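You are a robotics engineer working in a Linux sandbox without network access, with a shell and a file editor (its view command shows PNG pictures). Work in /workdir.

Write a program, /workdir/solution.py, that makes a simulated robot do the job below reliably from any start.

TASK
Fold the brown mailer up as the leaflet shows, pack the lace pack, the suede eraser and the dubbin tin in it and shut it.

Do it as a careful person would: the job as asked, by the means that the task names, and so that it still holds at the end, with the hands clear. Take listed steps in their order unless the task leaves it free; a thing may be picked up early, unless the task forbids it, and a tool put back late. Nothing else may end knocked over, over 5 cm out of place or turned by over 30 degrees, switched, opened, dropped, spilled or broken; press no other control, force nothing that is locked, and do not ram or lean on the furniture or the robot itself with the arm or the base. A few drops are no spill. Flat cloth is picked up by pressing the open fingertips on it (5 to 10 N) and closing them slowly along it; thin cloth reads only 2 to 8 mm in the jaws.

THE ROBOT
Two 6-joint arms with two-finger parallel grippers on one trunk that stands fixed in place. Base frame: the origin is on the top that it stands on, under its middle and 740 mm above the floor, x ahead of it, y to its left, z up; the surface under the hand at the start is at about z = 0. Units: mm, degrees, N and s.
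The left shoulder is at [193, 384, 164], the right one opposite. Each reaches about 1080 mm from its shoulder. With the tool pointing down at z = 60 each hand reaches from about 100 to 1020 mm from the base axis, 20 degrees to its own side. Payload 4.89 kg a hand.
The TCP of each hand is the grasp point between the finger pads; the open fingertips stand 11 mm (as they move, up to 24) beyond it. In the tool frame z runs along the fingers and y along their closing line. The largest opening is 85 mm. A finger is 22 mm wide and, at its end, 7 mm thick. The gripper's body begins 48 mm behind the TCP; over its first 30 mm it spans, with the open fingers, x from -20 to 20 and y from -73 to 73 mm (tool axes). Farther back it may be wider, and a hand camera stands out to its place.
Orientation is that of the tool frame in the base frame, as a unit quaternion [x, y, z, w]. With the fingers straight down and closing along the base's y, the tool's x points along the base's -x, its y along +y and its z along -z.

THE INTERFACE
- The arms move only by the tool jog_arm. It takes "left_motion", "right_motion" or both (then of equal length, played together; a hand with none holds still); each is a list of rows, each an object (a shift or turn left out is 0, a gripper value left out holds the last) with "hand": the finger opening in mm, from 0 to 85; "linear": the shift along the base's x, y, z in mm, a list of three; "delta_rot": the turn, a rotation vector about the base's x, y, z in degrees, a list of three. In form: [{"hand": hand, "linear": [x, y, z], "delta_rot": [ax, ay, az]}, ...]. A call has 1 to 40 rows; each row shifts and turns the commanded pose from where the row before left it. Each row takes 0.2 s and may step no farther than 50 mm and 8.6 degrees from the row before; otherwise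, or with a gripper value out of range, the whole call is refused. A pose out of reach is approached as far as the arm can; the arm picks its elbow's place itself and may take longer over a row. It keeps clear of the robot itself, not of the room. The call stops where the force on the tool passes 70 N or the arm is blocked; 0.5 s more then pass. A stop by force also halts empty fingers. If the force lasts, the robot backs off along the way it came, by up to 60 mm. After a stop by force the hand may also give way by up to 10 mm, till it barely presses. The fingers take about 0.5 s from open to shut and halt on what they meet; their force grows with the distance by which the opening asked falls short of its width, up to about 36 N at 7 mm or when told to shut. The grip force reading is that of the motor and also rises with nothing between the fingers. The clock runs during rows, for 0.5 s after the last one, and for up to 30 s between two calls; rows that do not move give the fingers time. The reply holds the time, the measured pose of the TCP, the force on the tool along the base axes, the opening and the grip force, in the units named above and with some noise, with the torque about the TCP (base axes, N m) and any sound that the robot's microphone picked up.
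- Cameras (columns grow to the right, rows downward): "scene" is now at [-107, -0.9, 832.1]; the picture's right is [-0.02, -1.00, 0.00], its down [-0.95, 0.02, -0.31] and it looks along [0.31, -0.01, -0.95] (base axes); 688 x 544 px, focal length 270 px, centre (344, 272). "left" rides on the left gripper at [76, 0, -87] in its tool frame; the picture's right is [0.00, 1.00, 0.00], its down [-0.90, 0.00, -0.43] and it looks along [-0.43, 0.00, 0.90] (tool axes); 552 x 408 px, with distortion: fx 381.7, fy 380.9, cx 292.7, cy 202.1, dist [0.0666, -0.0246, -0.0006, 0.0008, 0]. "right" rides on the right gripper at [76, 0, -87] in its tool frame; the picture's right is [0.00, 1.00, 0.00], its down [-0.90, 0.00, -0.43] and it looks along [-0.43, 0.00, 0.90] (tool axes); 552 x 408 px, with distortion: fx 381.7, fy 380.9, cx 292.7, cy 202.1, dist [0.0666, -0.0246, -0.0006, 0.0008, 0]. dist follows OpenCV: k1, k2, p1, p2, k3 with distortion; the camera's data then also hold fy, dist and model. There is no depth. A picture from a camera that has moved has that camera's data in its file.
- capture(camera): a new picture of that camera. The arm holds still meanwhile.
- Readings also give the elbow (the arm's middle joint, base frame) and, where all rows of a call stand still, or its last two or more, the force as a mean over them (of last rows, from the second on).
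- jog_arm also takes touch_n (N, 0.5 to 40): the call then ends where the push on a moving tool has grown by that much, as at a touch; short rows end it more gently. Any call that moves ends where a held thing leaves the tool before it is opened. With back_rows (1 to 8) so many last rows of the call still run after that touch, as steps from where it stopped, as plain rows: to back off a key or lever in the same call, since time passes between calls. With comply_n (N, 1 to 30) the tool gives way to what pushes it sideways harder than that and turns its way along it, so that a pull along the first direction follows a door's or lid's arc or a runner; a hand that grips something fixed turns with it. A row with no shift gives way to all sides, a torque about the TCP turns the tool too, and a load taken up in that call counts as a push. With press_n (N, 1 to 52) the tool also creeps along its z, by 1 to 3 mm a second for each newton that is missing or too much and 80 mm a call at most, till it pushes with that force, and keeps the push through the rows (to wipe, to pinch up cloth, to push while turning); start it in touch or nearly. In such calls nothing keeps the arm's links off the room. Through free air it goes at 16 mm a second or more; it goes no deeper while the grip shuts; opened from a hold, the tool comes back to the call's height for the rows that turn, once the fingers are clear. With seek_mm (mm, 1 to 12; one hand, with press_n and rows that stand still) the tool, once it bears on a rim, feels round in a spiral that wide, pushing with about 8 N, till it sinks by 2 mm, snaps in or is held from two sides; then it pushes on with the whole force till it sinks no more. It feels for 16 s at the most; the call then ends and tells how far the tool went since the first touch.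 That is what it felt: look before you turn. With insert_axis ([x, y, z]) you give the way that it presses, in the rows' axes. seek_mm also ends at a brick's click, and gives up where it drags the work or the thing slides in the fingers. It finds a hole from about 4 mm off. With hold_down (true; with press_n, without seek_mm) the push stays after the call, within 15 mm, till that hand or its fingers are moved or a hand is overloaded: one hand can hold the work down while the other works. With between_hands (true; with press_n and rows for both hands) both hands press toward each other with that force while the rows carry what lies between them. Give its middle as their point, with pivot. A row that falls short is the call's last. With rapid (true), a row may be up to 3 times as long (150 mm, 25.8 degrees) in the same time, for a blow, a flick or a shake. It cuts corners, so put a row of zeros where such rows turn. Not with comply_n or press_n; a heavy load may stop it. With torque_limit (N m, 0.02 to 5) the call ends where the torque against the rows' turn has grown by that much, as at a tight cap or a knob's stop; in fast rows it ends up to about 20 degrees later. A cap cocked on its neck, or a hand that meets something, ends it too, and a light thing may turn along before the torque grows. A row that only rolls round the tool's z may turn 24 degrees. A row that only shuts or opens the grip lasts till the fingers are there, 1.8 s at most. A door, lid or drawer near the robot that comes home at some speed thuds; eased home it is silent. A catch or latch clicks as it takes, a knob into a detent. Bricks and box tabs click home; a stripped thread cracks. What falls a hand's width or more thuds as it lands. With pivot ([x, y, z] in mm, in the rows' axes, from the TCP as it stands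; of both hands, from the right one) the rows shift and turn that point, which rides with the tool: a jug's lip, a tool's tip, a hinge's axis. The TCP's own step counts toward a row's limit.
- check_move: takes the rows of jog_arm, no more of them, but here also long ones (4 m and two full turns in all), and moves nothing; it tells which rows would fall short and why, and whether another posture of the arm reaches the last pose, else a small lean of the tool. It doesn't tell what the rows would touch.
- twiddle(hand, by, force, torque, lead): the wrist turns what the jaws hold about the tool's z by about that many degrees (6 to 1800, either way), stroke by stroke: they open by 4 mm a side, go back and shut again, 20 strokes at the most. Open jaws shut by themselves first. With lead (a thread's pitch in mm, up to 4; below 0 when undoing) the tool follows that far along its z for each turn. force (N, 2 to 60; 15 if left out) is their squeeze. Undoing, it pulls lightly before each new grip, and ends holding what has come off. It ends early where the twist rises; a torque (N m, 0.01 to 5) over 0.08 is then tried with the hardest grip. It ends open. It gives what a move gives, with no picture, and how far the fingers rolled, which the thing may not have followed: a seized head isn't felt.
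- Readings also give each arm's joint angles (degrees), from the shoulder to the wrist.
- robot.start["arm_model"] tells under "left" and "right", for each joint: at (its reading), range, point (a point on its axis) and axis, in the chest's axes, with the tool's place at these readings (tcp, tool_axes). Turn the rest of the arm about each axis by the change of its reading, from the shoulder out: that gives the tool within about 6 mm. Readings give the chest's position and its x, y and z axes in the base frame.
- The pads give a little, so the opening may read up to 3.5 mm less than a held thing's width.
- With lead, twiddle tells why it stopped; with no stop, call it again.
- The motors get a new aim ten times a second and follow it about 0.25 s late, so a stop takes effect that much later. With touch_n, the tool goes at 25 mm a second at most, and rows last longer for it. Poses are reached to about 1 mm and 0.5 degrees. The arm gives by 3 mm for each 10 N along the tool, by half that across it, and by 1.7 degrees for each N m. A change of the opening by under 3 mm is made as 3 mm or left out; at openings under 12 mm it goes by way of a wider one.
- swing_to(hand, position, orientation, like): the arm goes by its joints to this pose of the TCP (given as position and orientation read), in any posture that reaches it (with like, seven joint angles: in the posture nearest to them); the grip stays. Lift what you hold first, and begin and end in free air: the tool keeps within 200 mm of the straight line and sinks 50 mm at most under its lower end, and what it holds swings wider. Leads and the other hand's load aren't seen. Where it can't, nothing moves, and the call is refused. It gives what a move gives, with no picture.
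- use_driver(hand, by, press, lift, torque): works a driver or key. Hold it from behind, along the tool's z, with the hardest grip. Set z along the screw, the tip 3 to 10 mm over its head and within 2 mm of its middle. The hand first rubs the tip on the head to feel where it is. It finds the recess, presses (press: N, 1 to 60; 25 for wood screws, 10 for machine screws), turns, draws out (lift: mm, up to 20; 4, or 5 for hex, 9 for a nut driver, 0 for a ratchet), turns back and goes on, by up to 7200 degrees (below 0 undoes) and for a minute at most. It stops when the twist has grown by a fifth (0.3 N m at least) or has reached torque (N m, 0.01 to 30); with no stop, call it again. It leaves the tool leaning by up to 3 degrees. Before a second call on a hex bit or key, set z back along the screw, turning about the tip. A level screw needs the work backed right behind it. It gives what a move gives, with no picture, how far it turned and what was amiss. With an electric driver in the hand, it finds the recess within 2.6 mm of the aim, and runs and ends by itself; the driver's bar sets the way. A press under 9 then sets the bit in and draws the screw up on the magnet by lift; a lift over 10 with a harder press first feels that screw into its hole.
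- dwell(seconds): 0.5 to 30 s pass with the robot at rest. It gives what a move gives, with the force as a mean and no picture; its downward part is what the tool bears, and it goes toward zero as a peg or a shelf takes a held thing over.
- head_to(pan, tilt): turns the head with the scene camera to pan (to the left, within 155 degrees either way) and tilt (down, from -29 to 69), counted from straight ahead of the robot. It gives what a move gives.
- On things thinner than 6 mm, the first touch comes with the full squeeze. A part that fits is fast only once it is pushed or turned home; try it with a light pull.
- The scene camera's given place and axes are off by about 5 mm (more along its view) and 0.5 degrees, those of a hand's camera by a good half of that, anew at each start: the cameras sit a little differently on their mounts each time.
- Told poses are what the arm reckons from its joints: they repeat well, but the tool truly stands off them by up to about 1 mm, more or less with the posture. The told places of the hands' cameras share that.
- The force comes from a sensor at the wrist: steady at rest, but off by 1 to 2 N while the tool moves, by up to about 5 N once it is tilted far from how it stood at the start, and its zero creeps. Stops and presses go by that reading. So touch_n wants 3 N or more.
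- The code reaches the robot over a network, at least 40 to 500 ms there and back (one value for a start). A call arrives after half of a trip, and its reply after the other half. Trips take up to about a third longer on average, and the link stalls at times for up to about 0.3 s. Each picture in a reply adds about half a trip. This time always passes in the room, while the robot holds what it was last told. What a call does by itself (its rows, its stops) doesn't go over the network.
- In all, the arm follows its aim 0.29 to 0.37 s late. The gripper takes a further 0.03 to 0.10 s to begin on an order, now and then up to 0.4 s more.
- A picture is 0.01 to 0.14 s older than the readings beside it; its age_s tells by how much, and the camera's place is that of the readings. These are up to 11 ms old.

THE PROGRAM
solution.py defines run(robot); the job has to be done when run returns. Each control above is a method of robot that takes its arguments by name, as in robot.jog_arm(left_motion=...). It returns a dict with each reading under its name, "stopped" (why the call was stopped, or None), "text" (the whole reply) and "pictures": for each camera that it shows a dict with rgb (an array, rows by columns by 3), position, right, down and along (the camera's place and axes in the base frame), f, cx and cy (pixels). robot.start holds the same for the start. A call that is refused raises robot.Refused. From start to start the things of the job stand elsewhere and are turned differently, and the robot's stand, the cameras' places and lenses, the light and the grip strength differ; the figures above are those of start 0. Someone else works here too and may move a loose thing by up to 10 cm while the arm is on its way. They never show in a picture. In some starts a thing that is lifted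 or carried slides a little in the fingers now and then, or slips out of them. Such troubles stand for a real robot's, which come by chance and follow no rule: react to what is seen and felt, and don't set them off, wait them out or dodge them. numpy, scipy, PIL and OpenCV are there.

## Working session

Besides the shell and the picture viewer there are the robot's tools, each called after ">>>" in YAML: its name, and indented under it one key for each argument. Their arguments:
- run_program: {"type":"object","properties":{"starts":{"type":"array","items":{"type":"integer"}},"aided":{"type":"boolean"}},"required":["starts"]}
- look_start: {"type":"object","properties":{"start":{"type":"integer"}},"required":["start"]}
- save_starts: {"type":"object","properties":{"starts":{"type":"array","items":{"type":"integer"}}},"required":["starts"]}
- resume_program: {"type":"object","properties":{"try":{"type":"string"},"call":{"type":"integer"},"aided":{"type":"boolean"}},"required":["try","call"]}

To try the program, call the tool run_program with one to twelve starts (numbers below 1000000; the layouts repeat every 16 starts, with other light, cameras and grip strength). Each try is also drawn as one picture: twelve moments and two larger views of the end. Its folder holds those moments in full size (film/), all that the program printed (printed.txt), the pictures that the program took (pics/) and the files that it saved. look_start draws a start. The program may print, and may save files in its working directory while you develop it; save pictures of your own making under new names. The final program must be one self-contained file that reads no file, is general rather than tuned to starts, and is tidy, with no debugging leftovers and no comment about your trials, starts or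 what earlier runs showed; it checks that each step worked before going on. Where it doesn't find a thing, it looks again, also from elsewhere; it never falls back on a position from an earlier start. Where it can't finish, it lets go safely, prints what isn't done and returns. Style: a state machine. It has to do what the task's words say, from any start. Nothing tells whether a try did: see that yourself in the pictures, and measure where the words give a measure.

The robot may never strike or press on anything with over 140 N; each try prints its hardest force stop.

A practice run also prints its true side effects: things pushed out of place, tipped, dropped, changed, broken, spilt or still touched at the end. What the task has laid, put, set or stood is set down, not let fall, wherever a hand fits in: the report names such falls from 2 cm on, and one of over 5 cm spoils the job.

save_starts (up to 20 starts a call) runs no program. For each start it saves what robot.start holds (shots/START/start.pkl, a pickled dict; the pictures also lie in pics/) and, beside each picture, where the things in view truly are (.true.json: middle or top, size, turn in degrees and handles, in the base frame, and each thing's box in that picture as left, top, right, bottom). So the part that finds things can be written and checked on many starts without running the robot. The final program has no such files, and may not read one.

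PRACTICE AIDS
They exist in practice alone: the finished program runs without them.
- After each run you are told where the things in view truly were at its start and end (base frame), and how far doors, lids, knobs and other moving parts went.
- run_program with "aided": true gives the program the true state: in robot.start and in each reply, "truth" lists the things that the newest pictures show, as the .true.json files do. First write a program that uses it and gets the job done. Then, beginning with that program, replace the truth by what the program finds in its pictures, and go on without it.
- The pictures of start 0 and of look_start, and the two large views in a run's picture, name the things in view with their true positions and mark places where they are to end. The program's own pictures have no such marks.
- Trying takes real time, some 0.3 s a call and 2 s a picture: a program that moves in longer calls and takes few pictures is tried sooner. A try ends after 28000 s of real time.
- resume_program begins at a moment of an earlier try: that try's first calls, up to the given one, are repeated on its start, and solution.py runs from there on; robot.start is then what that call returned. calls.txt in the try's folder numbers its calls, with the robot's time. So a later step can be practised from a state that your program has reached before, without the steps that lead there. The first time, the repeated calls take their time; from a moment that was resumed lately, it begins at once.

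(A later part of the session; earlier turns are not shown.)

>>> run_program:
  starts: [235,237,240,243,236,238,225,231]
  aided: true

```text
start 235: the program ran to its end; ended at 248 s after 91 calls; force stops 0; side effects: none; picture: runs/079_start235/film.png
truly, at the start (base frame, mm): brown mailer middle [130.0, -126.0, 2.0], turned -83.0 degrees; lace pack middle [156.0, 244.0, 12.0], turned -106.0 degrees; brown mailer inside top [134.0, -125.0, 3.0], turned -83.0 degrees; suede eraser middle [102.0, 258.0, 12.0], turned -101.0 degrees; dubbin tin middle [36.0, 274.0, 13.0], turned -104.0 degrees; mailer leaflet middle [532.0, -146.0, 133.0], turned -90.0 degrees; brown mailer left lid wing middle [291.0, -1.0, 2.0], turned to 0.0 degrees (shut 90.0, open 0.0); brown mailer tuck flap middle [388.0, -94.0, 2.0], turned to -0.0 degrees (shut 90.0, open 0.0); brown mailer lid middle [305.0, -104.0, 2.0], turned to -0.0 degrees (shut 90.0, open 0.0); orange t-shirt middle [351.0, 300.0, 30.0], its own corners (two of the hem, then the upper outer ends) [[274.0, 321.0, 2.0], [340.0, 271.0, 4.0], [339.0, 214.0, 1.0], [296.0, 389.0, 1.0]], the middle of its top edge [450.0, 275.0, 9.0], 18% lying open; brown mailer left back ear middle [203.0, -8.0, 2.0], turned to 0.0 degrees (shut 90.0, open 0.0); brown mailer back wall middle [218.0, -115.0, 2.0], turned to -0.0 degrees (shut 90.0, open 0.0); brown mailer right lid wing middle [317.0, -208.0, 2.0], turned to 0.0 degrees (shut 90.0, open 0.0); door middle [664.0, 950.0, 259.0], turned to 0.0 degrees (shut 0.0, open 100.0); brown mailer left outer wall middle [114.0, -1.0, 2.0], turned to -0.0 degrees (shut 90.0, open 0.0); brown mailer left wall top middle [109.0, 40.0, 2.0], turned to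 0.0 degrees (shut 90.0, open 0.0)
truly, at the end (base frame, mm): brown mailer middle [194.0, -106.0, 2.0], turned -86.0 degrees; lace pack middle [156.0, 244.0, 12.0], turned -106.0 degrees; brown mailer inside top [198.0, -106.0, 3.0], turned -86.0 degrees; suede eraser middle [102.0, 258.0, 12.0], turned -101.0 degrees; brown mailer right lid wing middle [266.0, -206.0, 125.0], turned to 0.0 degrees (shut 90.0, open 0.0); brown mailer tuck flap middle [267.0, -101.0, 209.0], turned to 1.1 degrees (shut 90.0, open 0.0); orange t-shirt middle [351.0, 300.0, 30.0], its own corners (two of the hem, then the upper outer ends) [[274.0, 321.0, 2.0], [340.0, 271.0, 4.0], [339.0, 214.0, 1.0], [296.0, 389.0, 1.0]], the middle of its top edge [450.0, 275.0, 9.0], 18% lying open; brown mailer lid middle [259.0, -102.0, 126.0], turned to 1.0 degrees (shut 90.0, open 0.0); brown mailer left lid wing middle [252.0, 3.0, 125.0], turned to -0.0 degrees (shut 90.0, open 0.0); brown mailer right back ear middle [263.0, -209.0, 37.0], turned to -14.2 degrees (shut 90.0, open 0.0); yellow t-shirt middle [317.0, -507.0, 30.0], its own corners (two of the hem, then the upper outer ends) [[283.0, -579.0, 2.0], [343.0, -523.0, 4.0], [399.0, -533.0, 1.0], [220.0, -545.0, 1.0]], the middle of its top edge [359.0, -414.0, 9.0], 18% lying open; brown mailer right inner wall middle [208.0, -312.0, 2.0], turned to -0.0 degrees (shut 90.0, open 0.0); mailer leaflet middle [532.0, -146.0, 133.0], turned -90.0 degrees; brown mailer right wall top middle [205.0, -273.0, 2.0], turned to 0.0 degrees (shut 90.0, open 0.0); brown mailer right outer wall middle [203.0, -232.0, 2.0], turned to 0.0 degrees (shut 90.0, open 0.0); brown mailer back wall middle [250.0, -102.0, 39.0], turned to 83.3 degrees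 (shut 90.0, open 0.0)
truly, parts that move: brown mailer left lid wing turns from 90 (shut) to 0 (open) degrees: 0 at the start, 0 to 0 on the way, -0 at the end; brown mailer tuck flap turns from 90 (shut) to 0 (open) degrees: -0 at the start, -0 to 1.1 on the way, 1.1 at the end; brown mailer lid turns from 90 (shut) to 0 (open) degrees: -0 at the start, -0.4 to 9.3 on the way, 1 at the end; brown mailer left back ear turns from 90 (shut) to 0 (open) degrees: 0 at the start, -33 to 0 on the way, -14.2 at the end; brown mailer back wall turns from 90 (shut) to 0 (open) degrees: -0 at the start, -0 to 150.3 on the way, 83.3 at the end; brown mailer right lid wing turns from 90 (shut) to 0 (open) degrees: 0 at the start, 0 to 0 on the way, 0 at the end; door turns from 0 (shut) to 100 (open) degrees: 0 at the start, 0 to 0 on the way, 0 at the end; brown mailer left outer wall turns from 90 (shut) to 0 (open) degrees: -0 at the start, -0.2 to -0 on the way, -0 at the end

start 237: the program ran to its end; ended at 296 s after 109 calls; force stops 0; side effects: none; picture: runs/079_start237/film.png
truly, at the start (base frame, mm): brown mailer middle [145.0, -105.0, 2.0], turned -70.0 degrees; brown mailer inside top [149.0, -104.0, 3.0], turned -70.0 degrees; suede eraser middle [139.0, 240.0, 12.0], turned -81.0 degrees; dubbin tin middle [72.0, 233.0, 13.0], turned -84.0 degrees; door lever middle [664.0, 661.0, 281.0], turned to -0.0 degrees (shut 0.0, open 40.0); brown mailer tuck flap middle [389.0, -16.0, 2.0], turned to -0.0 degrees (shut 90.0, open 0.0); mailer leaflet middle [546.0, -118.0, 133.0], turned -82.0 degrees; brown mailer left lid wing middle [273.0, 53.0, 2.0], turned to 0.0 degrees (shut 90.0, open 0.0); brown mailer lid middle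 [311.0, -45.0, 2.0], turned to -0.0 degrees (shut 90.0, open 0.0); brown mailer right lid wing middle [346.0, -143.0, 2.0], turned to 0.0 degrees (shut 90.0, open 0.0); brown mailer back wall middle [229.0, -75.0, 2.0], turned to -0.0 degrees (shut 90.0, open 0.0); brown mailer left back ear middle [190.0, 26.0, 2.0], turned to 0.0 degrees (shut 90.0, open 0.0); door middle [664.0, 950.0, 259.0], turned to 0.0 degrees (shut 0.0, open 100.0); orange t-shirt middle [351.0, 300.0, 30.0], its own corners (two of the hem, then the upper outer ends) [[274.0, 321.0, 2.0], [340.0, 271.0, 4.0], [339.0, 214.0, 1.0], [296.0, 389.0, 1.0]], the middle of its top edge [450.0, 275.0, 9.0], 18% lying open; brown mailer right back ear middle [264.0, -176.0, 2.0], turned to 0.0 degrees (shut 90.0, open 0.0); brown mailer left outer wall middle [101.0, 13.0, 2.0], turned to -0.0 degrees (shut 90.0, open 0.0)
truly, at the end (base frame, mm): brown mailer middle [199.0, -105.0, 2.0], turned -88.0 degrees; lace pack middle [195.0, 245.0, 12.0], turned -86.0 degrees; brown mailer inside top [203.0, -105.0, 3.0], turned -88.0 degrees; suede eraser middle [139.0, 240.0, 12.0], turned -81.0 degrees; dubbin tin middle [72.0, 233.0, 13.0], turned -84.0 degrees; brown mailer right lid wing middle [268.0, -207.0, 125.0], turned to 0.0 degrees (shut 90.0, open 0.0); brown mailer tuck flap middle [271.0, -102.0, 209.0], turned to 1.3 degrees (shut 90.0, open 0.0); orange t-shirt middle [351.0, 300.0, 30.0], its own corners (two of the hem, then the upper outer ends) [[274.0, 321.0, 2.0], [340.0, 271.0, 4.0], [339.0, 214.0, 1.0], [296.0, 389.0, 1.0]], the middle of its top edge [450.0, 275.0, 9.0], 18% lying open; brown mailer lid middle [264.0, -103.0, 126.0], turned to 1.1 degrees (shut 90.0, open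 0.0); brown mailer right back ear middle [264.0, -210.0, 37.0], turned to -13.8 degrees (shut 90.0, open 0.0); yellow t-shirt middle [317.0, -507.0, 30.0], its own corners (two of the hem, then the upper outer ends) [[283.0, -579.0, 2.0], [343.0, -523.0, 4.0], [399.0, -533.0, 1.0], [220.0, -545.0, 1.0]], the middle of its top edge [359.0, -414.0, 9.0], 18% lying open; brown mailer right inner wall middle [207.0, -311.0, 2.0], turned to -0.0 degrees (shut 90.0, open 0.0); brown mailer right wall top middle [206.0, -272.0, 2.0], turned to 0.0 degrees (shut 90.0, open 0.0); brown mailer right outer wall middle [204.0, -231.0, 2.0], turned to -0.0 degrees (shut 90.0, open 0.0); mailer leaflet middle [547.0, -118.0, 133.0], turned -82.0 degrees; brown mailer left inner wall middle [192.0, 102.0, 2.0], turned to -0.0 degrees (shut 90.0, open 0.0)
truly, parts that move: door lever turns from 0 (shut) to 40 (open) degrees: -0 at the start, -0 to -0 on the way, -0 at the end; brown mailer tuck flap turns from 90 (shut) to 0 (open) degrees: -0 at the start, -0 to 2.1 on the way, 1.3 at the end; brown mailer left lid wing turns from 90 (shut) to 0 (open) degrees: 0 at the start, 0 to 0 on the way, -0 at the end; brown mailer lid turns from 90 (shut) to 0 (open) degrees: -0 at the start, -0.5 to 8.2 on the way, 1.1 at the end; brown mailer right lid wing turns from 90 (shut) to 0 (open) degrees: 0 at the start, 0 to 0 on the way, 0 at the end; brown mailer back wall turns from 90 (shut) to 0 (open) degrees: -0 at the start, -0 to 150.1 on the way, 83.4 at the end; brown mailer left back ear turns from 90 (shut) to 0 (open) degrees: 0 at the start, -32.2 to 0 on the way, -13.8 at the end; door turns from 0 (shut) to 100 (open) degrees: 0 at the start, 0 to 0 on the way, 0 at the end

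start 240: the program ran to its end; ended at 264 s after 106 calls; force stops 0; side effects: none; picture: runs/079_start240/film.png
truly, at the start (base frame, mm): brown mailer middle [152.0, -126.0, 2.0], turned -92.0 degrees; lace pack middle [188.0, 274.0, 12.0], turned -89.0 degrees; brown mailer inside top [156.0, -126.0, 3.0], turned -92.0 degrees; suede eraser middle [132.0, 271.0, 12.0], turned -84.0 degrees; dubbin tin middle [64.0, 267.0, 13.0], turned -87.0 degrees; mailer leaflet middle [542.0, -4.0, 133.0], turned -85.0 degrees; brown mailer left lid wing middle [332.0, -29.0, 2.0], turned to 0.0 degrees (shut 90.0, open 0.0); brown mailer tuck flap middle [412.0, -137.0, 2.0], turned to -0.0 degrees (shut 90.0, open 0.0); brown mailer lid middle [329.0, -133.0, 2.0], turned to -0.0 degrees (shut 90.0, open 0.0); brown mailer left back ear middle [244.0, -22.0, 2.0], turned to 0.0 degrees (shut 90.0, open 0.0); orange t-shirt middle [351.0, 300.0, 30.0], its own corners (two of the hem, then the upper outer ends) [[274.0, 321.0, 2.0], [340.0, 271.0, 4.0], [339.0, 214.0, 1.0], [296.0, 389.0, 1.0]], the middle of its top edge [450.0, 275.0, 9.0], 18% lying open; brown mailer back wall middle [241.0, -129.0, 2.0], turned to -0.0 degrees (shut 90.0, open 0.0); brown mailer left inner wall middle [161.0, 81.0, 2.0], turned to 0.0 degrees (shut 90.0, open 0.0); brown mailer left wall top middle [159.0, 41.0, 2.0], turned to 0.0 degrees (shut 90.0, open 0.0); brown mailer left outer wall middle [158.0, 0.0, 2.0], turned to -0.0 degrees (shut 90.0, open 0.0); brown mailer right lid wing middle [323.0, -238.0, 2.0], turned to 0.0 degrees (shut 90.0, open 0.0)
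truly, at the end (base frame, mm): brown mailer middle [194.0, -106.0, 2.0], turned -85.0 degrees; brown mailer inside top [198.0, -106.0, 3.0], turned -85.0 degrees; suede eraser middle [132.0, 271.0, 12.0], turned -84.0 degrees; brown mailer right lid wing middle [269.0, -205.0, 124.0], turned to 0.0 degrees (shut 90.0, open 0.0); brown mailer tuck flap middle [269.0, -100.0, 209.0], turned to 1.1 degrees (shut 90.0, open 0.0); brown mailer lid middle [260.0, -101.0, 126.0], turned to 1.1 degrees (shut 90.0, open 0.0); brown mailer left lid wing middle [251.0, 4.0, 124.0], turned to -0.0 degrees (shut 90.0, open 0.0); brown mailer right back ear middle [264.0, -208.0, 37.0], turned to -12.4 degrees (shut 90.0, open 0.0); yellow t-shirt middle [317.0, -507.0, 30.0], its own corners (two of the hem, then the upper outer ends) [[283.0, -579.0, 2.0], [343.0, -523.0, 4.0], [399.0, -533.0, 1.0], [220.0, -545.0, 1.0]], the middle of its top edge [359.0, -414.0, 9.0], 18% lying open; brown mailer right inner wall middle [212.0, -312.0, 2.0], turned to -0.0 degrees (shut 90.0, open 0.0); brown mailer right wall top middle [208.0, -273.0, 2.0], turned to 0.1 degrees (shut 90.0, open 0.0); brown mailer right outer wall middle [205.0, -232.0, 2.0], turned to -0.0 degrees (shut 90.0, open 0.0); brown mailer left back ear middle [245.0, 6.0, 37.0], turned to -12.4 degrees (shut 90.0, open 0.0); brown mailer back wall middle [250.0, -101.0, 39.0], turned to 82.4 degrees (shut 90.0, open 0.0); brown mailer left inner wall middle [176.0, 100.0, 2.0], turned to -0.0 degrees (shut 90.0, open 0.0); mailer leaflet middle [542.0, -4.0, 133.0], turned -85.0 degrees
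truly, parts that move: brown mailer left lid wing turns from 90 (shut) to 0 (open) degrees: 0 at the start, 0 to 0 on the way, -0 at the end; brown mailer tuck flap turns from 90 (shut) to 0 (open) degrees: -0 at the start, -0 to 1.1 on the way, 1.1 at the end; brown mailer lid turns from 90 (shut) to 0 (open) degrees: -0 at the start, -0.3 to 8.7 on the way, 1.1 at the end; brown mailer left back ear turns from 90 (shut) to 0 (open) degrees: 0 at the start, -30.3 to 0 on the way, -12.4 at the end; brown mailer back wall turns from 90 (shut) to 0 (open) degrees: -0 at the start, -0 to 149.9 on the way, 82.4 at the end; brown mailer left inner wall turns from 90 (shut) to 0 (open) degrees: 0 at the start, -0.1 to 0 on the way, -0 at the end; brown mailer left wall top turns from 90 (shut) to 0 (open) degrees: 0 at the start, -0.1 to 2.2 on the way, 1.1 at the end; brown mailer left outer wall turns from 90 (shut) to 0 (open) degrees: -0 at the start, -0.2 to 0.1 on the way, -0 at the end

start 243: the program ran to its end; ended at 314 s after 113 calls; force stops 0; side effects: none; picture: runs/079_start243/film.png
truly, at the start (base frame, mm): brown mailer middle [162.0, -84.0, 2.0], turned -58.0 degrees; lace pack middle [153.0, 246.0, 12.0], turned -101.0 degrees; suede eraser middle [98.0, 255.0, 12.0], turned -96.0 degrees; dubbin tin middle [31.0, 265.0, 13.0], turned -99.0 degrees; mailer leaflet middle [558.0, -74.0, 133.0], turned -95.0 degrees; orange t-shirt middle [351.0, 300.0, 30.0], its own corners (two of the hem, then the upper outer ends) [[274.0, 321.0, 2.0], [340.0, 271.0, 4.0], [339.0, 214.0, 1.0], [296.0, 389.0, 1.0]], the middle of its top edge [450.0, 275.0, 9.0], 18% lying open; door lever middle [664.0, 661.0, 281.0], turned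 to -0.0 degrees (shut 0.0, open 40.0); brown mailer tuck flap middle [383.0, 52.0, 2.0], turned to -0.0 degrees (shut 90.0, open 0.0); brown mailer right lid wing middle [366.0, -81.0, 2.0], turned to 0.0 degrees (shut 90.0, open 0.0); brown mailer lid middle [312.0, 8.0, 2.0], turned to -0.0 degrees (shut 90.0, open 0.0); brown mailer right back ear middle [293.0, -130.0, 2.0], turned to 0.0 degrees (shut 90.0, open 0.0); brown mailer left lid wing middle [256.0, 97.0, 2.0], turned to 0.0 degrees (shut 90.0, open 0.0); brown mailer back wall middle [238.0, -37.0, 2.0], turned to -0.0 degrees (shut 90.0, open 0.0)
truly, at the end (base frame, mm): brown mailer middle [204.0, -110.0, 2.0], turned -87.0 degrees; lace pack middle [153.0, 246.0, 12.0], turned -101.0 degrees; brown mailer inside top [208.0, -110.0, 3.0], turned -87.0 degrees; suede eraser middle [98.0, 255.0, 12.0], turned -96.0 degrees; dubbin tin middle [31.0, 265.0, 13.0], turned -99.0 degrees; brown mailer right lid wing middle [272.0, -212.0, 125.0], turned to 0.0 degrees (shut 90.0, open 0.0); brown mailer tuck flap middle [273.0, -107.0, 209.0], turned to 1.1 degrees (shut 90.0, open 0.0); orange t-shirt middle [351.0, 300.0, 30.0], its own corners (two of the hem, then the upper outer ends) [[274.0, 321.0, 2.0], [340.0, 271.0, 4.0], [339.0, 214.0, 1.0], [296.0, 389.0, 1.0]], the middle of its top edge [450.0, 275.0, 9.0], 18% lying open; brown mailer lid middle [267.0, -107.0, 126.0], turned to 1.1 degrees (shut 90.0, open 0.0); brown mailer right back ear middle [270.0, -214.0, 37.0], turned to -15.7 degrees (shut 90.0, open 0.0); brown mailer left lid wing middle [262.0, -3.0, 125.0], turned to -0.0 degrees (shut 90.0, open 0.0); yellow t-shirt middle [317.0, -507.0, 30.0], its own corners (two of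 the hem, then the upper outer ends) [[283.0, -579.0, 2.0], [343.0, -523.0, 4.0], [399.0, -533.0, 1.0], [220.0, -545.0, 1.0]], the middle of its top edge [359.0, -414.0, 9.0], 18% lying open; brown mailer right inner wall middle [213.0, -316.0, 2.0], turned to -0.1 degrees (shut 90.0, open 0.0); brown mailer right wall top middle [211.0, -277.0, 2.0], turned to 0.1 degrees (shut 90.0, open 0.0); brown mailer right outer wall middle [209.0, -236.0, 2.0], turned to 0.0 degrees (shut 90.0, open 0.0); brown mailer back wall middle [259.0, -107.0, 39.0], turned to 84.2 degrees (shut 90.0, open 0.0)
truly, parts that move: door lever turns from 0 (shut) to 40 (open) degrees: -0 at the start, -0 to -0 on the way, -0 at the end; brown mailer tuck flap turns from 90 (shut) to 0 (open) degrees: -0 at the start, -0 to 1.1 on the way, 1.1 at the end; brown mailer right lid wing turns from 90 (shut) to 0 (open) degrees: 0 at the start, 0 to 0 on the way, 0 at the end; brown mailer lid turns from 90 (shut) to 0 (open) degrees: -0 at the start, -0.4 to 8.8 on the way, 1.1 at the end; brown mailer right back ear turns from 90 (shut) to 0 (open) degrees: 0 at the start, -35.9 to 0 on the way, -15.7 at the end; brown mailer left lid wing turns from 90 (shut) to 0 (open) degrees: 0 at the start, 0 to 0 on the way, -0 at the end; brown mailer back wall turns from 90 (shut) to 0 (open) degrees: -0 at the start, -0 to 150.6 on the way, 84.2 at the end; brown mailer right outer wall turns from 90 (shut) to 0 (open) degrees: -0 at the start, -0 to 0.4 on the way, 0 at the end

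start 236: the program ran to its end; ended at 329 s after 112 calls; force stops 0; side effects: none; picture: runs/079_start236/film.png
truly, at the start (base frame, mm): brown mailer middle [170.0, -10.0, 2.0], turned -122.0 degrees; lace pack middle [164.0, 280.0, 12.0], turned -87.0 degrees; brown mailer inside top [174.0, -12.0, 3.0], turned -122.0 degrees; suede eraser middle [108.0, 275.0, 12.0], turned -82.0 degrees; door lever middle [664.0, 661.0, 281.0], turned to -0.0 degrees (shut 0.0, open 40.0); mailer leaflet middle [597.0, -64.0, 133.0], turned -84.0 degrees; brown mailer left lid wing middle [374.0, -13.0, 2.0], turned to 0.0 degrees (shut 90.0, open 0.0); brown mailer left back ear middle [301.0, 36.0, 2.0], turned to 0.0 degrees (shut 90.0, open 0.0); brown mailer left inner wall middle [279.0, 166.0, 2.0], turned to 0.0 degrees (shut 90.0, open 0.0); brown mailer left wall top middle [258.0, 132.0, 2.0], turned to 0.0 degrees (shut 90.0, open 0.0); brown mailer lid middle [320.0, -103.0, 2.0], turned to -0.0 degrees (shut 90.0, open 0.0); brown mailer tuck flap middle [391.0, -147.0, 2.0], turned to -0.0 degrees (shut 90.0, open 0.0); orange t-shirt middle [351.0, 300.0, 30.0], its own corners (two of the hem, then the upper outer ends) [[274.0, 321.0, 2.0], [340.0, 271.0, 4.0], [339.0, 214.0, 1.0], [296.0, 389.0, 1.0]], the middle of its top edge [450.0, 275.0, 9.0], 18% lying open; brown mailer left outer wall middle [236.0, 97.0, 2.0], turned to -0.0 degrees (shut 90.0, open 0.0); brown mailer back wall middle [246.0, -57.0, 2.0], turned to -0.0 degrees (shut 90.0, open 0.0); brown mailer left front ear middle [152.0, 128.0, 2.0], turned to -0.0 degrees (shut 90.0, open 0.0)
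truly, at the end (base frame, mm): brown mailer middle [203.0, -99.0, 2.0], turned -86.0 degrees; brown mailer inside top [207.0, -99.0, 3.0], turned -86.0 degrees; suede eraser middle [108.0, 275.0, 12.0], turned -82.0 degrees; brown mailer right lid wing middle [273.0, -199.0, 125.0], turned to -0.0 degrees (shut 90.0, open 0.0); brown mailer tuck flap middle [271.0, -94.0, 209.0], turned to 1.1 degrees (shut 90.0, open 0.0); orange t-shirt middle [351.0, 300.0, 30.0], its own corners (two of the hem, then the upper outer ends) [[274.0, 321.0, 2.0], [340.0, 271.0, 4.0], [339.0, 214.0, 1.0], [296.0, 389.0, 1.0]], the middle of its top edge [450.0, 275.0, 9.0], 18% lying open; brown mailer right back ear middle [271.0, -201.0, 37.0], turned to -14.7 degrees (shut 90.0, open 0.0); brown mailer lid middle [265.0, -94.0, 126.0], turned to 1.1 degrees (shut 90.0, open 0.0); yellow t-shirt middle [317.0, -507.0, 30.0], its own corners (two of the hem, then the upper outer ends) [[283.0, -579.0, 2.0], [343.0, -523.0, 4.0], [399.0, -533.0, 1.0], [220.0, -545.0, 1.0]], the middle of its top edge [359.0, -414.0, 9.0], 18% lying open; brown mailer right inner wall middle [218.0, -305.0, 2.0], turned to -0.0 degrees (shut 90.0, open 0.0); brown mailer right wall top middle [215.0, -265.0, 2.0], turned to 0.0 degrees (shut 90.0, open 0.0); brown mailer right outer wall middle [212.0, -225.0, 2.0], turned to 0.0 degrees (shut 90.0, open 0.0); brown mailer left back ear middle [255.0, 12.0, 37.0], turned to -14.7 degrees (shut 90.0, open 0.0); brown mailer left inner wall middle [187.0, 107.0, 2.0], turned to -0.0 degrees (shut 90.0, open 0.0); brown mailer back wall middle [258.0, -95.0, 39.0], turned to 84.4 degrees (shut 90.0, open 0.0); brown mailer left wall top middle [190.0, 67.0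, 2.0], turned to 1.2 degrees (shut 90.0, open 0.0)
truly, parts that move: door lever turns from 0 (shut) to 40 (open) degrees: -0 at the start, -0 to -0 on the way, -0 at the end; brown mailer left lid wing turns from 90 (shut) to 0 (open) degrees: 0 at the start, 0 to 0 on the way, -0 at the end; brown mailer left back ear turns from 90 (shut) to 0 (open) degrees: 0 at the start, -33.8 to 0 on the way, -14.7 at the end; brown mailer left inner wall turns from 90 (shut) to 0 (open) degrees: 0 at the start, 0 to 0 on the way, -0 at the end; brown mailer left wall top turns from 90 (shut) to 0 (open) degrees: 0 at the start, -0.1 to 2.2 on the way, 1.2 at the end; brown mailer lid turns from 90 (shut) to 0 (open) degrees: -0 at the start, -0.6 to 8.1 on the way, 1.1 at the end; brown mailer tuck flap turns from 90 (shut) to 0 (open) degrees: -0 at the start, -0 to 1.2 on the way, 1.1 at the end; brown mailer left outer wall turns from 90 (shut) to 0 (open) degrees: -0 at the start, -0.2 to -0 on the way, -0 at the end

start 238: the program ran to its end; ended at 346 s after 118 calls; force stops 0; side effects: none; picture: runs/079_start238/film.png
truly, at the start (base frame, mm): brown mailer middle [147.0, -128.0, 2.0], turned -128.0 degrees; lace pack middle [189.0, 243.0, 12.0], turned -92.0 degrees; brown mailer inside top [150.0, -131.0, 3.0], turned -128.0 degrees; suede eraser middle [133.0, 243.0, 12.0], turned -87.0 degrees; dubbin tin middle [65.0, 243.0, 13.0], turned -90.0 degrees; mailer leaflet middle [569.0, -101.0, 133.0], turned -93.0 degrees; brown mailer left lid wing middle [350.0, -152.0, 2.0], turned to 0.0 degrees (shut 90.0, open 0.0); orange t-shirt middle [351.0, 300.0, 30.0], its own corners (two of the hem, then the upper outer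 ends) [[274.0, 321.0, 2.0], [340.0, 271.0, 4.0], [339.0, 214.0, 1.0], [296.0, 389.0, 1.0]], the middle of its top edge [450.0, 275.0, 9.0], 18% lying open; brown mailer left back ear middle [282.0, -96.0, 2.0], turned to 0.0 degrees (shut 90.0, open 0.0); brown mailer left inner wall middle [273.0, 35.0, 2.0], turned to 0.0 degrees (shut 90.0, open 0.0); brown mailer left wall top middle [249.0, 4.0, 2.0], turned to 0.0 degrees (shut 90.0, open 0.0); brown mailer tuck flap middle [353.0, -287.0, 2.0], turned to -0.0 degrees (shut 90.0, open 0.0); brown mailer lid middle [287.0, -236.0, 2.0], turned to -0.0 degrees (shut 90.0, open 0.0); brown mailer left outer wall middle [224.0, -29.0, 2.0], turned to -0.0 degrees (shut 90.0, open 0.0); door middle [664.0, 950.0, 259.0], turned to 0.0 degrees (shut 0.0, open 100.0); brown mailer back wall middle [217.0, -183.0, 2.0], turned to -0.0 degrees (shut 90.0, open 0.0)
truly, at the end (base frame, mm): brown mailer middle [198.0, -106.0, 2.0], turned -86.0 degrees; lace pack middle [189.0, 243.0, 12.0], turned -92.0 degrees; brown mailer inside top [202.0, -105.0, 3.0], turned -86.0 degrees; suede eraser middle [133.0, 243.0, 12.0], turned -87.0 degrees; dubbin tin middle [65.0, 243.0, 13.0], turned -90.0 degrees; brown mailer right lid wing middle [267.0, -205.0, 125.0], turned to -0.0 degrees (shut 90.0, open 0.0); brown mailer tuck flap middle [264.0, -101.0, 210.0], turned to 1.2 degrees (shut 90.0, open 0.0); orange t-shirt middle [351.0, 300.0, 30.0], its own corners (two of the hem, then the upper outer ends) [[274.0, 321.0, 2.0], [340.0, 271.0, 4.0], [339.0, 214.0, 1.0], [296.0, 389.0, 1.0]], the middle of its top edge [450.0, 275.0, 9.0], 18% lying open; brown mailer lid middle [259.0, -101.0, 126.0], turned to 1.1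 degrees (shut 90.0, open 0.0); brown mailer right back ear middle [267.0, -208.0, 37.0], turned to -16.7 degrees (shut 90.0, open 0.0); brown mailer left lid wing middle [251.0, 3.0, 125.0], turned to -0.0 degrees (shut 90.0, open 0.0); yellow t-shirt middle [317.0, -507.0, 30.0], its own corners (two of the hem, then the upper outer ends) [[283.0, -579.0, 2.0], [343.0, -523.0, 4.0], [399.0, -533.0, 1.0], [220.0, -545.0, 1.0]], the middle of its top edge [359.0, -414.0, 9.0], 18% lying open; brown mailer right inner wall middle [214.0, -312.0, 2.0], turned to -0.1 degrees (shut 90.0, open 0.0); brown mailer right wall top middle [211.0, -272.0, 2.0], turned to 0.1 degrees (shut 90.0, open 0.0); brown mailer right outer wall middle [208.0, -231.0, 2.0], turned to -0.0 degrees (shut 90.0, open 0.0); brown mailer left back ear middle [251.0, 5.0, 37.0], turned to -16.7 degrees (shut 90.0, open 0.0)
truly, parts that move: brown mailer left lid wing turns from 90 (shut) to 0 (open) degrees: 0 at the start, 0 to 0 on the way, -0 at the end; brown mailer left back ear turns from 90 (shut) to 0 (open) degrees: 0 at the start, -37.4 to 0 on the way, -16.7 at the end; brown mailer left inner wall turns from 90 (shut) to 0 (open) degrees: 0 at the start, 0 to 0 on the way, -0 at the end; brown mailer left wall top turns from 90 (shut) to 0 (open) degrees: 0 at the start, -0.1 to 2.2 on the way, 1.2 at the end; brown mailer tuck flap turns from 90 (shut) to 0 (open) degrees: -0 at the start, -0 to 1.2 on the way, 1.2 at the end; brown mailer lid turns from 90 (shut) to 0 (open) degrees: -0 at the start, -0.7 to 8.3 on the way, 1.1 at the end; brown mailer left outer wall turns from 90 (shut) to 0 (open) degrees: -0 at the start, -0.2 to 0.1 on the way, -0 at the end; door turns from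 0 (shut) to 100 (open) degrees: 0 at the start, 0 to 0 on the way, 0 at the end

start 225: the program ran to its end; ended at 274 s after 105 calls; force stops 0; side effects: none; picture: runs/079_start225/film.png
truly, at the start (base frame, mm): brown mailer middle [160.0, -94.0, 2.0], turned -93.0 degrees; lace pack middle [190.0, 260.0, 12.0], turned -84.0 degrees; brown mailer inside top [164.0, -95.0, 3.0], turned -93.0 degrees; suede eraser middle [135.0, 253.0, 12.0], turned -79.0 degrees; mailer leaflet middle [609.0, -25.0, 133.0], turned -91.0 degrees; brown mailer left lid wing middle [342.0, -1.0, 2.0], turned to 0.0 degrees (shut 90.0, open 0.0); brown mailer tuck flap middle [420.0, -110.0, 2.0], turned to -0.0 degrees (shut 90.0, open 0.0); brown mailer lid middle [337.0, -105.0, 2.0], turned to -0.0 degrees (shut 90.0, open 0.0); brown mailer left back ear middle [254.0, 8.0, 2.0], turned to 0.0 degrees (shut 90.0, open 0.0); orange t-shirt middle [351.0, 300.0, 30.0], its own corners (two of the hem, then the upper outer ends) [[274.0, 321.0, 2.0], [340.0, 271.0, 4.0], [339.0, 214.0, 1.0], [296.0, 389.0, 1.0]], the middle of its top edge [450.0, 275.0, 9.0], 18% lying open; brown mailer back wall middle [249.0, -100.0, 2.0], turned to -0.0 degrees (shut 90.0, open 0.0); brown mailer right lid wing middle [329.0, -209.0, 2.0], turned to 0.0 degrees (shut 90.0, open 0.0); brown mailer left wall top middle [171.0, 72.0, 2.0], turned to 0.0 degrees (shut 90.0, open 0.0); brown mailer left outer wall middle [168.0, 31.0, 2.0], turned to -0.0 degrees (shut 90.0, open 0.0); brown mailer left inner wall middle [173.0, 112.0, 2.0], turned to 0.0 degrees (shut 90.0, open 0.0); brown mailer right back ear middle [241.0, -207.0, 2.0], turned to 0.0 degrees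 (shut 90.0, open 0.0)
truly, at the end (base frame, mm): brown mailer middle [196.0, -99.0, 2.0], turned -85.0 degrees; brown mailer inside top [200.0, -99.0, 3.0], turned -85.0 degrees; suede eraser middle [135.0, 253.0, 12.0], turned -79.0 degrees; brown mailer right lid wing middle [271.0, -198.0, 124.0], turned to 0.0 degrees (shut 90.0, open 0.0); brown mailer tuck flap middle [270.0, -93.0, 209.0], turned to 1.1 degrees (shut 90.0, open 0.0); orange t-shirt middle [351.0, 300.0, 30.0], its own corners (two of the hem, then the upper outer ends) [[274.0, 321.0, 2.0], [340.0, 271.0, 4.0], [339.0, 214.0, 1.0], [296.0, 389.0, 1.0]], the middle of its top edge [450.0, 275.0, 9.0], 18% lying open; brown mailer right back ear middle [266.0, -201.0, 37.0], turned to -12.9 degrees (shut 90.0, open 0.0); brown mailer lid middle [262.0, -93.0, 126.0], turned to 1.1 degrees (shut 90.0, open 0.0); yellow t-shirt middle [317.0, -507.0, 30.0], its own corners (two of the hem, then the upper outer ends) [[283.0, -579.0, 2.0], [343.0, -523.0, 4.0], [399.0, -533.0, 1.0], [220.0, -545.0, 1.0]], the middle of its top edge [359.0, -414.0, 9.0], 18% lying open; brown mailer right inner wall middle [214.0, -305.0, 2.0], turned to -0.0 degrees (shut 90.0, open 0.0); brown mailer right wall top middle [210.0, -265.0, 2.0], turned to 0.0 degrees (shut 90.0, open 0.0); brown mailer right outer wall middle [207.0, -225.0, 2.0], turned to 0.0 degrees (shut 90.0, open 0.0); brown mailer left back ear middle [247.0, 13.0, 37.0], turned to -12.9 degrees (shut 90.0, open 0.0); brown mailer left inner wall middle [178.0, 107.0, 2.0], turned to -0.0 degrees (shut 90.0, open 0.0); brown mailer back wall middle [252.0, -94.0, 39.0], turned to 82.7 degrees (shut 90.0, open 0.0); goods tray middle [123.0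, 251.0, 6.0], turned -82.0 degrees
truly, parts that move: brown mailer left lid wing turns from 90 (shut) to 0 (open) degrees: 0 at the start, 0 to 0 on the way, -0 at the end; brown mailer tuck flap turns from 90 (shut) to 0 (open) degrees: -0 at the start, -0 to 1.1 on the way, 1.1 at the end; brown mailer lid turns from 90 (shut) to 0 (open) degrees: -0 at the start, -0.2 to 8.9 on the way, 1.1 at the end; brown mailer left back ear turns from 90 (shut) to 0 (open) degrees: 0 at the start, -30.9 to 0 on the way, -12.9 at the end; brown mailer back wall turns from 90 (shut) to 0 (open) degrees: -0 at the start, -0 to 149.9 on the way, 82.7 at the end; brown mailer right lid wing turns from 90 (shut) to 0 (open) degrees: 0 at the start, 0 to 0 on the way, 0 at the end; brown mailer left wall top turns from 90 (shut) to 0 (open) degrees: 0 at the start, 0 to 2.2 on the way, 1.1 at the end; brown mailer left outer wall turns from 90 (shut) to 0 (open) degrees: -0 at the start, -0.2 to 0.1 on the way, -0 at the end

start 231: the program ran to its end; ended at 307 s after 116 calls; force stops 0; side effects: none; picture: runs/079_start231/film.png
truly, at the start (base frame, mm): brown mailer middle [109.0, -130.0, 2.0], turned -95.0 degrees; lace pack middle [161.0, 284.0, 12.0], turned -90.0 degrees; suede eraser middle [105.0, 282.0, 12.0], turned -85.0 degrees; dubbin tin middle [37.0, 280.0, 13.0], turned -88.0 degrees; brown mailer left lid wing middle [292.0, -41.0, 2.0], turned to 0.0 degrees (shut 90.0, open 0.0); mailer leaflet middle [600.0, -126.0, 133.0], turned -92.0 degrees; brown mailer left back ear middle [205.0, -30.0, 2.0], turned to 0.0 degrees (shut 90.0, open 0.0); orange t-shirt middle [351.0, 300.0, 30.0], its own corners (two of the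 hem, then the upper outer ends) [[274.0, 321.0, 2.0], [340.0, 271.0, 4.0], [339.0, 214.0, 1.0], [296.0, 389.0, 1.0]], the middle of its top edge [450.0, 275.0, 9.0], 18% lying open; brown mailer tuck flap middle [368.0, -152.0, 2.0], turned to -0.0 degrees (shut 90.0, open 0.0); brown mailer lid middle [285.0, -145.0, 2.0], turned to -0.0 degrees (shut 90.0, open 0.0); door lever middle [664.0, 661.0, 281.0], turned to -0.0 degrees (shut 0.0, open 40.0); brown mailer left inner wall middle [127.0, 76.0, 2.0], turned to 0.0 degrees (shut 90.0, open 0.0); brown mailer left wall top middle [123.0, 36.0, 2.0], turned to 0.0 degrees (shut 90.0, open 0.0); door middle [664.0, 950.0, 259.0], turned to 0.0 degrees (shut 0.0, open 100.0); brown mailer left outer wall middle [120.0, -4.0, 2.0], turned to -0.0 degrees (shut 90.0, open 0.0)
truly, at the end (base frame, mm): brown mailer middle [197.0, -107.0, 2.0], turned -84.0 degrees; lace pack middle [161.0, 284.0, 12.0], turned -90.0 degrees; brown mailer inside top [201.0, -107.0, 3.0], turned -84.0 degrees; suede eraser middle [105.0, 282.0, 12.0], turned -85.0 degrees; dubbin tin middle [37.0, 280.0, 13.0], turned -88.0 degrees; brown mailer right lid wing middle [272.0, -205.0, 125.0], turned to 0.0 degrees (shut 90.0, open 0.0); brown mailer tuck flap middle [269.0, -100.0, 209.0], turned to 1.1 degrees (shut 90.0, open 0.0); orange t-shirt middle [351.0, 300.0, 30.0], its own corners (two of the hem, then the upper outer ends) [[274.0, 321.0, 2.0], [340.0, 271.0, 4.0], [339.0, 214.0, 1.0], [296.0, 389.0, 1.0]], the middle of its top edge [450.0, 275.0, 9.0], 18% lying open; brown mailer lid middle [262.0, -101.0, 126.0], turned to 1.1 degrees (shut 90.0, open 0.0); brown mailer right back ear middle [268.0, -208.0, 37.0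], turned to -13.0 degrees (shut 90.0, open 0.0); yellow t-shirt middle [317.0, -507.0, 30.0], its own corners (two of the hem, then the upper outer ends) [[283.0, -579.0, 2.0], [343.0, -523.0, 4.0], [399.0, -533.0, 1.0], [220.0, -545.0, 1.0]], the middle of its top edge [359.0, -414.0, 9.0], 18% lying open; brown mailer right inner wall middle [217.0, -313.0, 2.0], turned to -0.0 degrees (shut 90.0, open 0.0); brown mailer right wall top middle [213.0, -273.0, 2.0], turned to 0.0 degrees (shut 90.0, open 0.0); brown mailer right outer wall middle [209.0, -233.0, 2.0], turned to 0.0 degrees (shut 90.0, open 0.0); brown mailer back wall middle [253.0, -102.0, 39.0], turned to 83.4 degrees (shut 90.0, open 0.0); brown mailer left back ear middle [247.0, 5.0, 37.0], turned to -13.0 degrees (shut 90.0, open 0.0)
truly, parts that move: brown mailer left lid wing turns from 90 (shut) to 0 (open) degrees: 0 at the start, 0 to 0 on the way, -0 at the end; brown mailer left back ear turns from 90 (shut) to 0 (open) degrees: 0 at the start, -30.6 to 0 on the way, -13 at the end; brown mailer tuck flap turns from 90 (shut) to 0 (open) degrees: -0 at the start, -0 to 1.2 on the way, 1.1 at the end; brown mailer lid turns from 90 (shut) to 0 (open) degrees: -0 at the start, -0.3 to 9.2 on the way, 1.1 at the end; door lever turns from 0 (shut) to 40 (open) degrees: -0 at the start, -0 to -0 on the way, -0 at the end; brown mailer left inner wall turns from 90 (shut) to 0 (open) degrees: 0 at the start, 0 to 0 on the way, -0 at the end; brown mailer left wall top turns from 90 (shut) to 0 (open) degrees: 0 at the start, 0 to 2.2 on the way, 1.1 at the end; door turns from 0 (shut) to 100 (open) degrees: 0 at the start, 0 to 0 on the way, 0 at the end
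```

```bash
cd /workdir; for s in 235 237 240 243 236 238 225 231; do echo "== $s"; cut -c1-150 runs/079_start$s/log.txt | grep -v "^  \[" | tail -14; done; cat runs/079_start*/printed.txt
```

```text
== 235
[16] 31s find the mailer: (129,-126,-83) e[-0.8 -0.3  0.3] ag0.89
    mount [-1.61, 1.04, -1.7, 0.12, 0.18, 0.05] /workdir/runs/079_start235
[39] 99s lift the lid off the table: (131,-125,-85) e[-0.4  0.2 -0.2] ag0.86 BW=33/31
[47] 125s make room round the mailer: (195,-112,-84) e[-0.7  0.2 -0.2] ag0.92 BW=29/29
[69] 183s raise the lid: (194,-110,-85) e[ 0.1 -0.2  0.6] ag0.94 BW=36/35
[90] 244s fold the back wall: (194,-106,-86) e[ 0.3 -0.1  0.1] ag0.96 BW=84/83 LBE=-14/-14 RBE=-14/-14
== 237
[15] 31s find the mailer: (144,-105,-70) e[-0.8  0.2  0.2] ag0.85
    mount [0.92, 2.46, 0.85, -0.08, 0.08, 0.01] /workdir/runs/079_start237
[39] 100s lift the lid off the table: (143,-103,-72) e[-0.4  0.7  0.3] ag0.83 BW=33/32
[48] 126s make room round the mailer: (198,-107,-69) e[-0.9  1.1 -0.5] ag0.85
[64] 171s make room round the mailer: (200,-110,-86) e[-0.7  1.7  0.3] ag0.86 BW=29/28
[86] 230s raise the lid: (199,-108,-87) e[-0.6  1.4 -0.2] ag0.87 BW=36/36
[108] 292s fold the back wall: (200,-104,-88) e[0.6 1.4 0.1] ag0.90 BW=84/83 LBE=-13/-14 RBE=-14/-14
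== 240
[13] 25s find the mailer: (151,-126,-92) e[-0.7  0.3 -0.5] ag0.89
    mount [0.5, -0.96, 0.44, -0.12, -0.05, 0.05] /workdir/runs/079_start240
[38] 89s lift the lid off the table: (151,-124,-94) e[-1.5  0.3 -0.1] ag0.89 BW=32/31
[46] 111s make room round the mailer: (196,-115,-94) e[-0.6  0.2 -0.4] ag0.93 BW=29/29
[63] 152s make room round the mailer: (196,-114,-83) e[-1.4  0.4 -0.3] ag0.92
[84] 204s raise the lid: (193,-112,-84) e[-0.9 -0.6 -0.4] ag0.93 BW=35/35
[105] 260s fold the back wall: (193,-107,-85) e[-0.9 -0.8 -0. ] ag0.93 BW=83/82 LBE=-12/-12 RBE=-13/-12
== 243
[15] 32s find the mailer: (161,-84,-58) e[-1.3 -0.  -0.3] ag0.88
    mount [0.94, -1.42, 5.47, -0.07, -0.06, 0.01] /workdir/runs/079_start243
[39] 100s lift the lid off the table: (159,-83,-61) e[-0.7  0.1  0.1] ag0.85 BW=32/31
[47] 125s make room round the mailer: (196,-102,-58) e[-1.3 -0.1  0.2] ag0.94 BW=29/29
[55] 148s make room round the mailer: (199,-111,-57) e[-1.7 -0.1 -0.3] ag0.92
[70] 191s make room round the mailer: (204,-116,-85) e[-1.8  0.8 -0.2] ag0.16
[91] 249s raise the lid: (202,-113,-86) e[-0.8  0.8  0.5] ag0.92 BW=36/35
[112] 310s fold the back wall: (203,-109,-87) e[-1.4  0.6 -0.3] ag0.93 BW=85/84 LBE=-16/-16 RBE=-16/-16
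== 236
[13] 28s find the mailer: (170,-11,-122) e[ 0.4 -0.5  0.2] ag0.86
    mount [-0.93, -2.22, 4.33, 0.03, 0.14, 0.01] /workdir/runs/079_start236
[35] 95s lift the lid off the table: (170,-7,-123) e[-0.9  0.6 -0.1] ag0.84 BW=25/24
[44] 124s make room round the mailer: (202,-94,-117) e[-4.2  1.8 -0. ] ag0.87
[52] 148s make room round the mailer: (202,-110,-116) e[-0.  -0.8  0. ] ag0.89 BW=21/23
[69] 201s make room round the mailer: (205,-106,-84) e[-4.3 -1.4  0.3] ag0.11
[90] 261s raise the lid: (203,-104,-85) e[ 0.2 -0.6  0.1] ag0.90 BW=33/33
[111] 325s fold the back wall: (203,-100,-86) e[ 0.1 -0.7  0.2] ag0.95 BW=85/84 LBE=-15/-15 RBE=-16/-15
== 238
[15] 32s find the mailer: (146,-128,-127) e[-0.6  0.2  0.6] ag0.94
    mount [1.13, -2.62, 1.47, -0.21, 0.15, 0.07] /workdir/runs/079_start238
[42] 109s lift the lid off the table: (147,-127,-130) e[-3.8  3.5  0.4] ag0.85 BW=24/24
[50] 134s make room round the mailer: (189,-118,-132) e[-0.2  0.7  0.2] ag0.91
[58] 158s make room round the mailer: (198,-117,-132) e[-4.4  3.4 -0.2] ag0.90
[76] 215s make room round the mailer: (199,-111,-84) e[-1.6  0.6  0.3] ag0.12 BW=20/20
[96] 276s raise the lid: (198,-110,-85) e[-0.8  0.4  0.3] ag0.93 BW=33/33
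[117] 341s fold the back wall: (198,-105,-86) e[0.1 0.6 0.4] ag0.94 BW=86/85 LBE=108/-17 RBE=-17/-17
== 225
[15] 29s find the mailer: (160,-95,-93) e[ 0.4 -0.6 -0.4] ag0.93
    mount [1.24, 0.41, -1.23, -0.02, -0.01, -0.04] /workdir/runs/079_start225
[37] 92s lift the lid off the table: (159,-91,-95) e[-0.5  0.7 -0.3] ag0.92 BW=31/31
[45] 115s make room round the mailer: (197,-107,-93) e[-0.2  0.4 -0.2] ag0.93 BW=28/28
[61] 157s make room round the mailer: (199,-107,-83) e[-0.1 -0.5 -0.1] ag0.95
[83] 212s raise the lid: (196,-103,-84) e[ 0.2 -0.2 -0.1] ag0.93 BW=35/35
[104] 270s fold the back wall: (196,-99,-85) e[ 0.2 -0.3  0.1] ag0.95 BW=83/83 LBE=-13/-13 RBE=-13/-13
== 231
[15] 29s find the mailer: (109,-129,-95) e[-0.1  0.9 -0.1] ag0.83
    mount [-2.27, 2.8, -0.63, 0.13, -0.22, 0.04] /workdir/runs/079_start231
[37] 94s lift the lid off the table: (108,-127,-96) e[ 0.2  0.7 -0.4] ag0.81 BW=31/31
[46] 121s make room round the mailer: (187,-115,-97) e[ 0.2  0.5 -0.5] ag0.92 BW=28/28
[54] 143s make room round the mailer: (197,-114,-96) e[ 0.4  0.7 -0.4] ag0.94
[71] 186s make room round the mailer: (199,-113,-83) e[ 0.2  0.9 -0.3] ag0.94
[93] 242s raise the lid: (198,-111,-84) e[0.6 0.7 0.1] ag0.93 BW=35/35
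[115] 303s fold the back wall: (198,-107,-85) e[ 1.2  0.4 -0.7] ag0.97 BW=84/83 LBE=-14/-13 RBE=-13/-13
```

```bash
cd /workdir; sed -n '/^class Fit/,/^class Eye/p' src/c_sight.py; sed -n '/^def ear_angle/,$p' src/c_sight.py; ls runs/079_start238/pics | grep png | tail -3; ls runs/079_start225/pics | grep png | tail -1; ls runs/078_start238/pics | grep png | sed -n 12,14p; sed -n 60,100p dev/x_log.py
```

```text
class Fit:
    """Lays a model (from a shape to convex solids) on what the views show."""

    def __init__(self, model, views):
        self.model, self.views = model, views
        self.small = [cv2.resize(np.float32(view.match), None, fx=1 / 3, fy=1 / 3, interpolation=cv2.INTER_AREA)
                      for view in views]

    def cover(self, shape):
        """Pixels under the model that show the thing, less those that do not."""
        solids = self.model(shape)
        return 9 * sum(np.vdot(view.paint(solids, shape, 3), small) for view, small in zip(self.views, self.small))

    def place(self, shape, turns, reach):
        """The best of the turns, and of the shifts within reach pixels."""
        view, margin, shapes = self.views[-1], reach // 3, []
        padded = cv2.copyMakeBorder(self.small[-1], *[margin] * 4, cv2.BORDER_CONSTANT, value=0)
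        middle = vec(shape['x'], shape['y'], np.vstack(self.model(shape))[:, 2].mean())
        for turn in turns:
            turned = {**shape, 'yaw': shape['yaw'] + turn}
            figure = view.paint(self.model(turned), shape, 3).astype(np.float32)
            shift = 3 * (vec(*cv2.minMaxLoc(cv2.matchTemplate(padded, figure, cv2.TM_CCORR))[3]) - margin)
            turned['x'], turned['y'], _ = view.locate(view.project(middle, shape) + shift, middle[2], shape)
            shapes.append(turned)
        return max([shape] + shapes, key=self.cover)

    def bend(self, shape, crease, angles):
        """The best of a crease's angles; where the pictures do not tell, it stays as it is."""
        return max([shape] + [{**shape, crease: angle} for angle in angles],
                   key=lambda bent: self.cover(bent) - 4 * abs(bent[crease] - shape[crease]))

    def refine(self, shape, prior, spreads):
        """Draw the model's outline onto the pictures' edges; also gives the share of it that lies on them."""
        keys, spread = list(spreads), np.array(list(spreads.values()), float)
        for reach in (12, 9, 6, 4, 3, 3):
            found = [view.edges(self.model(shape), shape, reach) for view in self.views]

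            def misses(trial):
                corners = np.vstack(self.model(trial))
                return np.concatenate([((view.project(marked(corners, marks), trial) - edges) * normals).sum(axis=1)
                                       for view, (marks, normals, edges, _) in zip(self.views, found)])

            miss, clear, step = misses(shape), np.concatenate([edges[3] for edges in found]), np.zeros(len(keys))
            slopes = np.column_stack([(misses({**shape, key: shape[key] + 0.1}) - miss) / 0.1 for key in keys])
            pull = vec(*[prior[key] - shape[key] for key in keys]) / spread ** 2
            for scale in (reach, reach / 2, reach / 3, reach / 3):
                weighted = slopes.T * clear / (1 + ((miss + slopes @ step) / scale) ** 2) / 4
                step = np.linalg.solve(weighted @ slopes + np.diag(spread ** -2), pull - weighted @ miss)
            shape = {**shape, **{key: shape[key] + change for key, change in zip(keys, step)}}
        return shape, np.sum(clear & (np.abs(miss + slopes @ step) < 2)) / max(len(miss), 20)


class Eye:
def ear_angle(view, shape, ear):
    """A folded ear stands in front of other card, so it is told by the flutes in its cut edge."""
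    rim = np.array(between([vec(4, 74.5, 0), vec(24, 74.5, 0), vec(46, 62, 0)], 10))

    def ripple(angle):
        origin, axes = panel_frames({**shape, ear: angle})[ear]
        lines = sample(view.brightness, view.project(origin + np.stack([rim, rim - 3.5 * Z]) @ axes.T, shape))
        on, beside = np.abs(np.diff(lines)).mean(axis=1)
        return on - beside

    return float(max(range(15, 120), key=ripple))


101_right.png
126_right.png
150_right.png
134_right.png
100_right.png
125_right.png
149_right.png
        for name, k in NAMES.items():
            tr = fresh(name); off = tr and abs(tr['now'] - s[k]) > 4
            if (abs(s[k] - SAID.get(k, 0)) > 3 and k not in self.settled) or (off and abs(tr['now'] - SAID.get((k, 't'), 999)) > 3):
                out.append(f"{SHORT[k]}={s[k]:.0f}" + (f"/{tr['now']:.0f}" if tr else '')); SAID[k] = s[k]
                if tr: SAID[k, 't'] = tr['now']
        err = f" e{vec(s['x'] - t['centre'][0], s['y'] - t['centre'][1], s['yaw'] - t['yaw'])}" if t else ''
        print(f"[{CALLS[0]}] {self.hand.link.reading['time_s']:.0f}s {TAG[0]}: ({s['x']:.0f},{s['y']:.0f},{s['yaw']:.0f}){err} ag{AG[0]:.2f}", *out)
        if TAG[0].startswith(('pack', 'set the goods')):
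            P = [(g, self.in_box(g)) for g in GOODS]
            print('    in box', *[f"{g.name[:4]}{p.origin[:2]}{p.yaw % 180 - 90:.0f}" + (f"/{self.box.local(vec(*SEEN[g.name]['centre']))}" if g.name in SEEN else '') for g, p in P if p])
Eye.look = look

_follow = Eye.follow
def follow(self, good, place):
    p = _follow(self, good, place); t = SEEN.get(good.name)
    if not p.near(place, 5) or t: print(f'    [{CALLS[0]}] {good.name} {place.origin[:2]} -> {p.origin[:2]} {p.yaw:.0f} ag{AG[0]:.2f}', t and p.local(vec(*t['centre']))[:2] if t else '')
    return p
Eye.follow = follow

_overhang = Eye.overhang
def overhang(self, good):
    o = _overhang(self, good); t = SEEN.get(good.name)
    print(f'    [{CALLS[0]}] overhang', (o @ self.box.axes)[:2], f'ag{AG[0]:.2f}', ((vec(*t['centre']) - self.hand.aim.point) @ self.box.axes, t['tilt']) if t else '')
    return o
Eye.overhang = overhang

_press_lid = Job.press_lid
def press_lid(self):
    _press_lid(self); print('!   lid z', round(self.right.aim.point[2], 1))
Job.press_lid = press_lid

_work = Job.work
def work(self, state):
    TAG[0] = state.aim; JOB[:] = [self]; _work(self, state)
    if state.aim.startswith('find'): print('    mount', np.round([self.eye.shape[k] for k in MOUNT], 2).tolist(), os.getcwd())
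    if state.aim.startswith('press the lid'): print('!   repeats', {k: n for k, n in self.attempts.items() if n > 1})
Job.work = work
```

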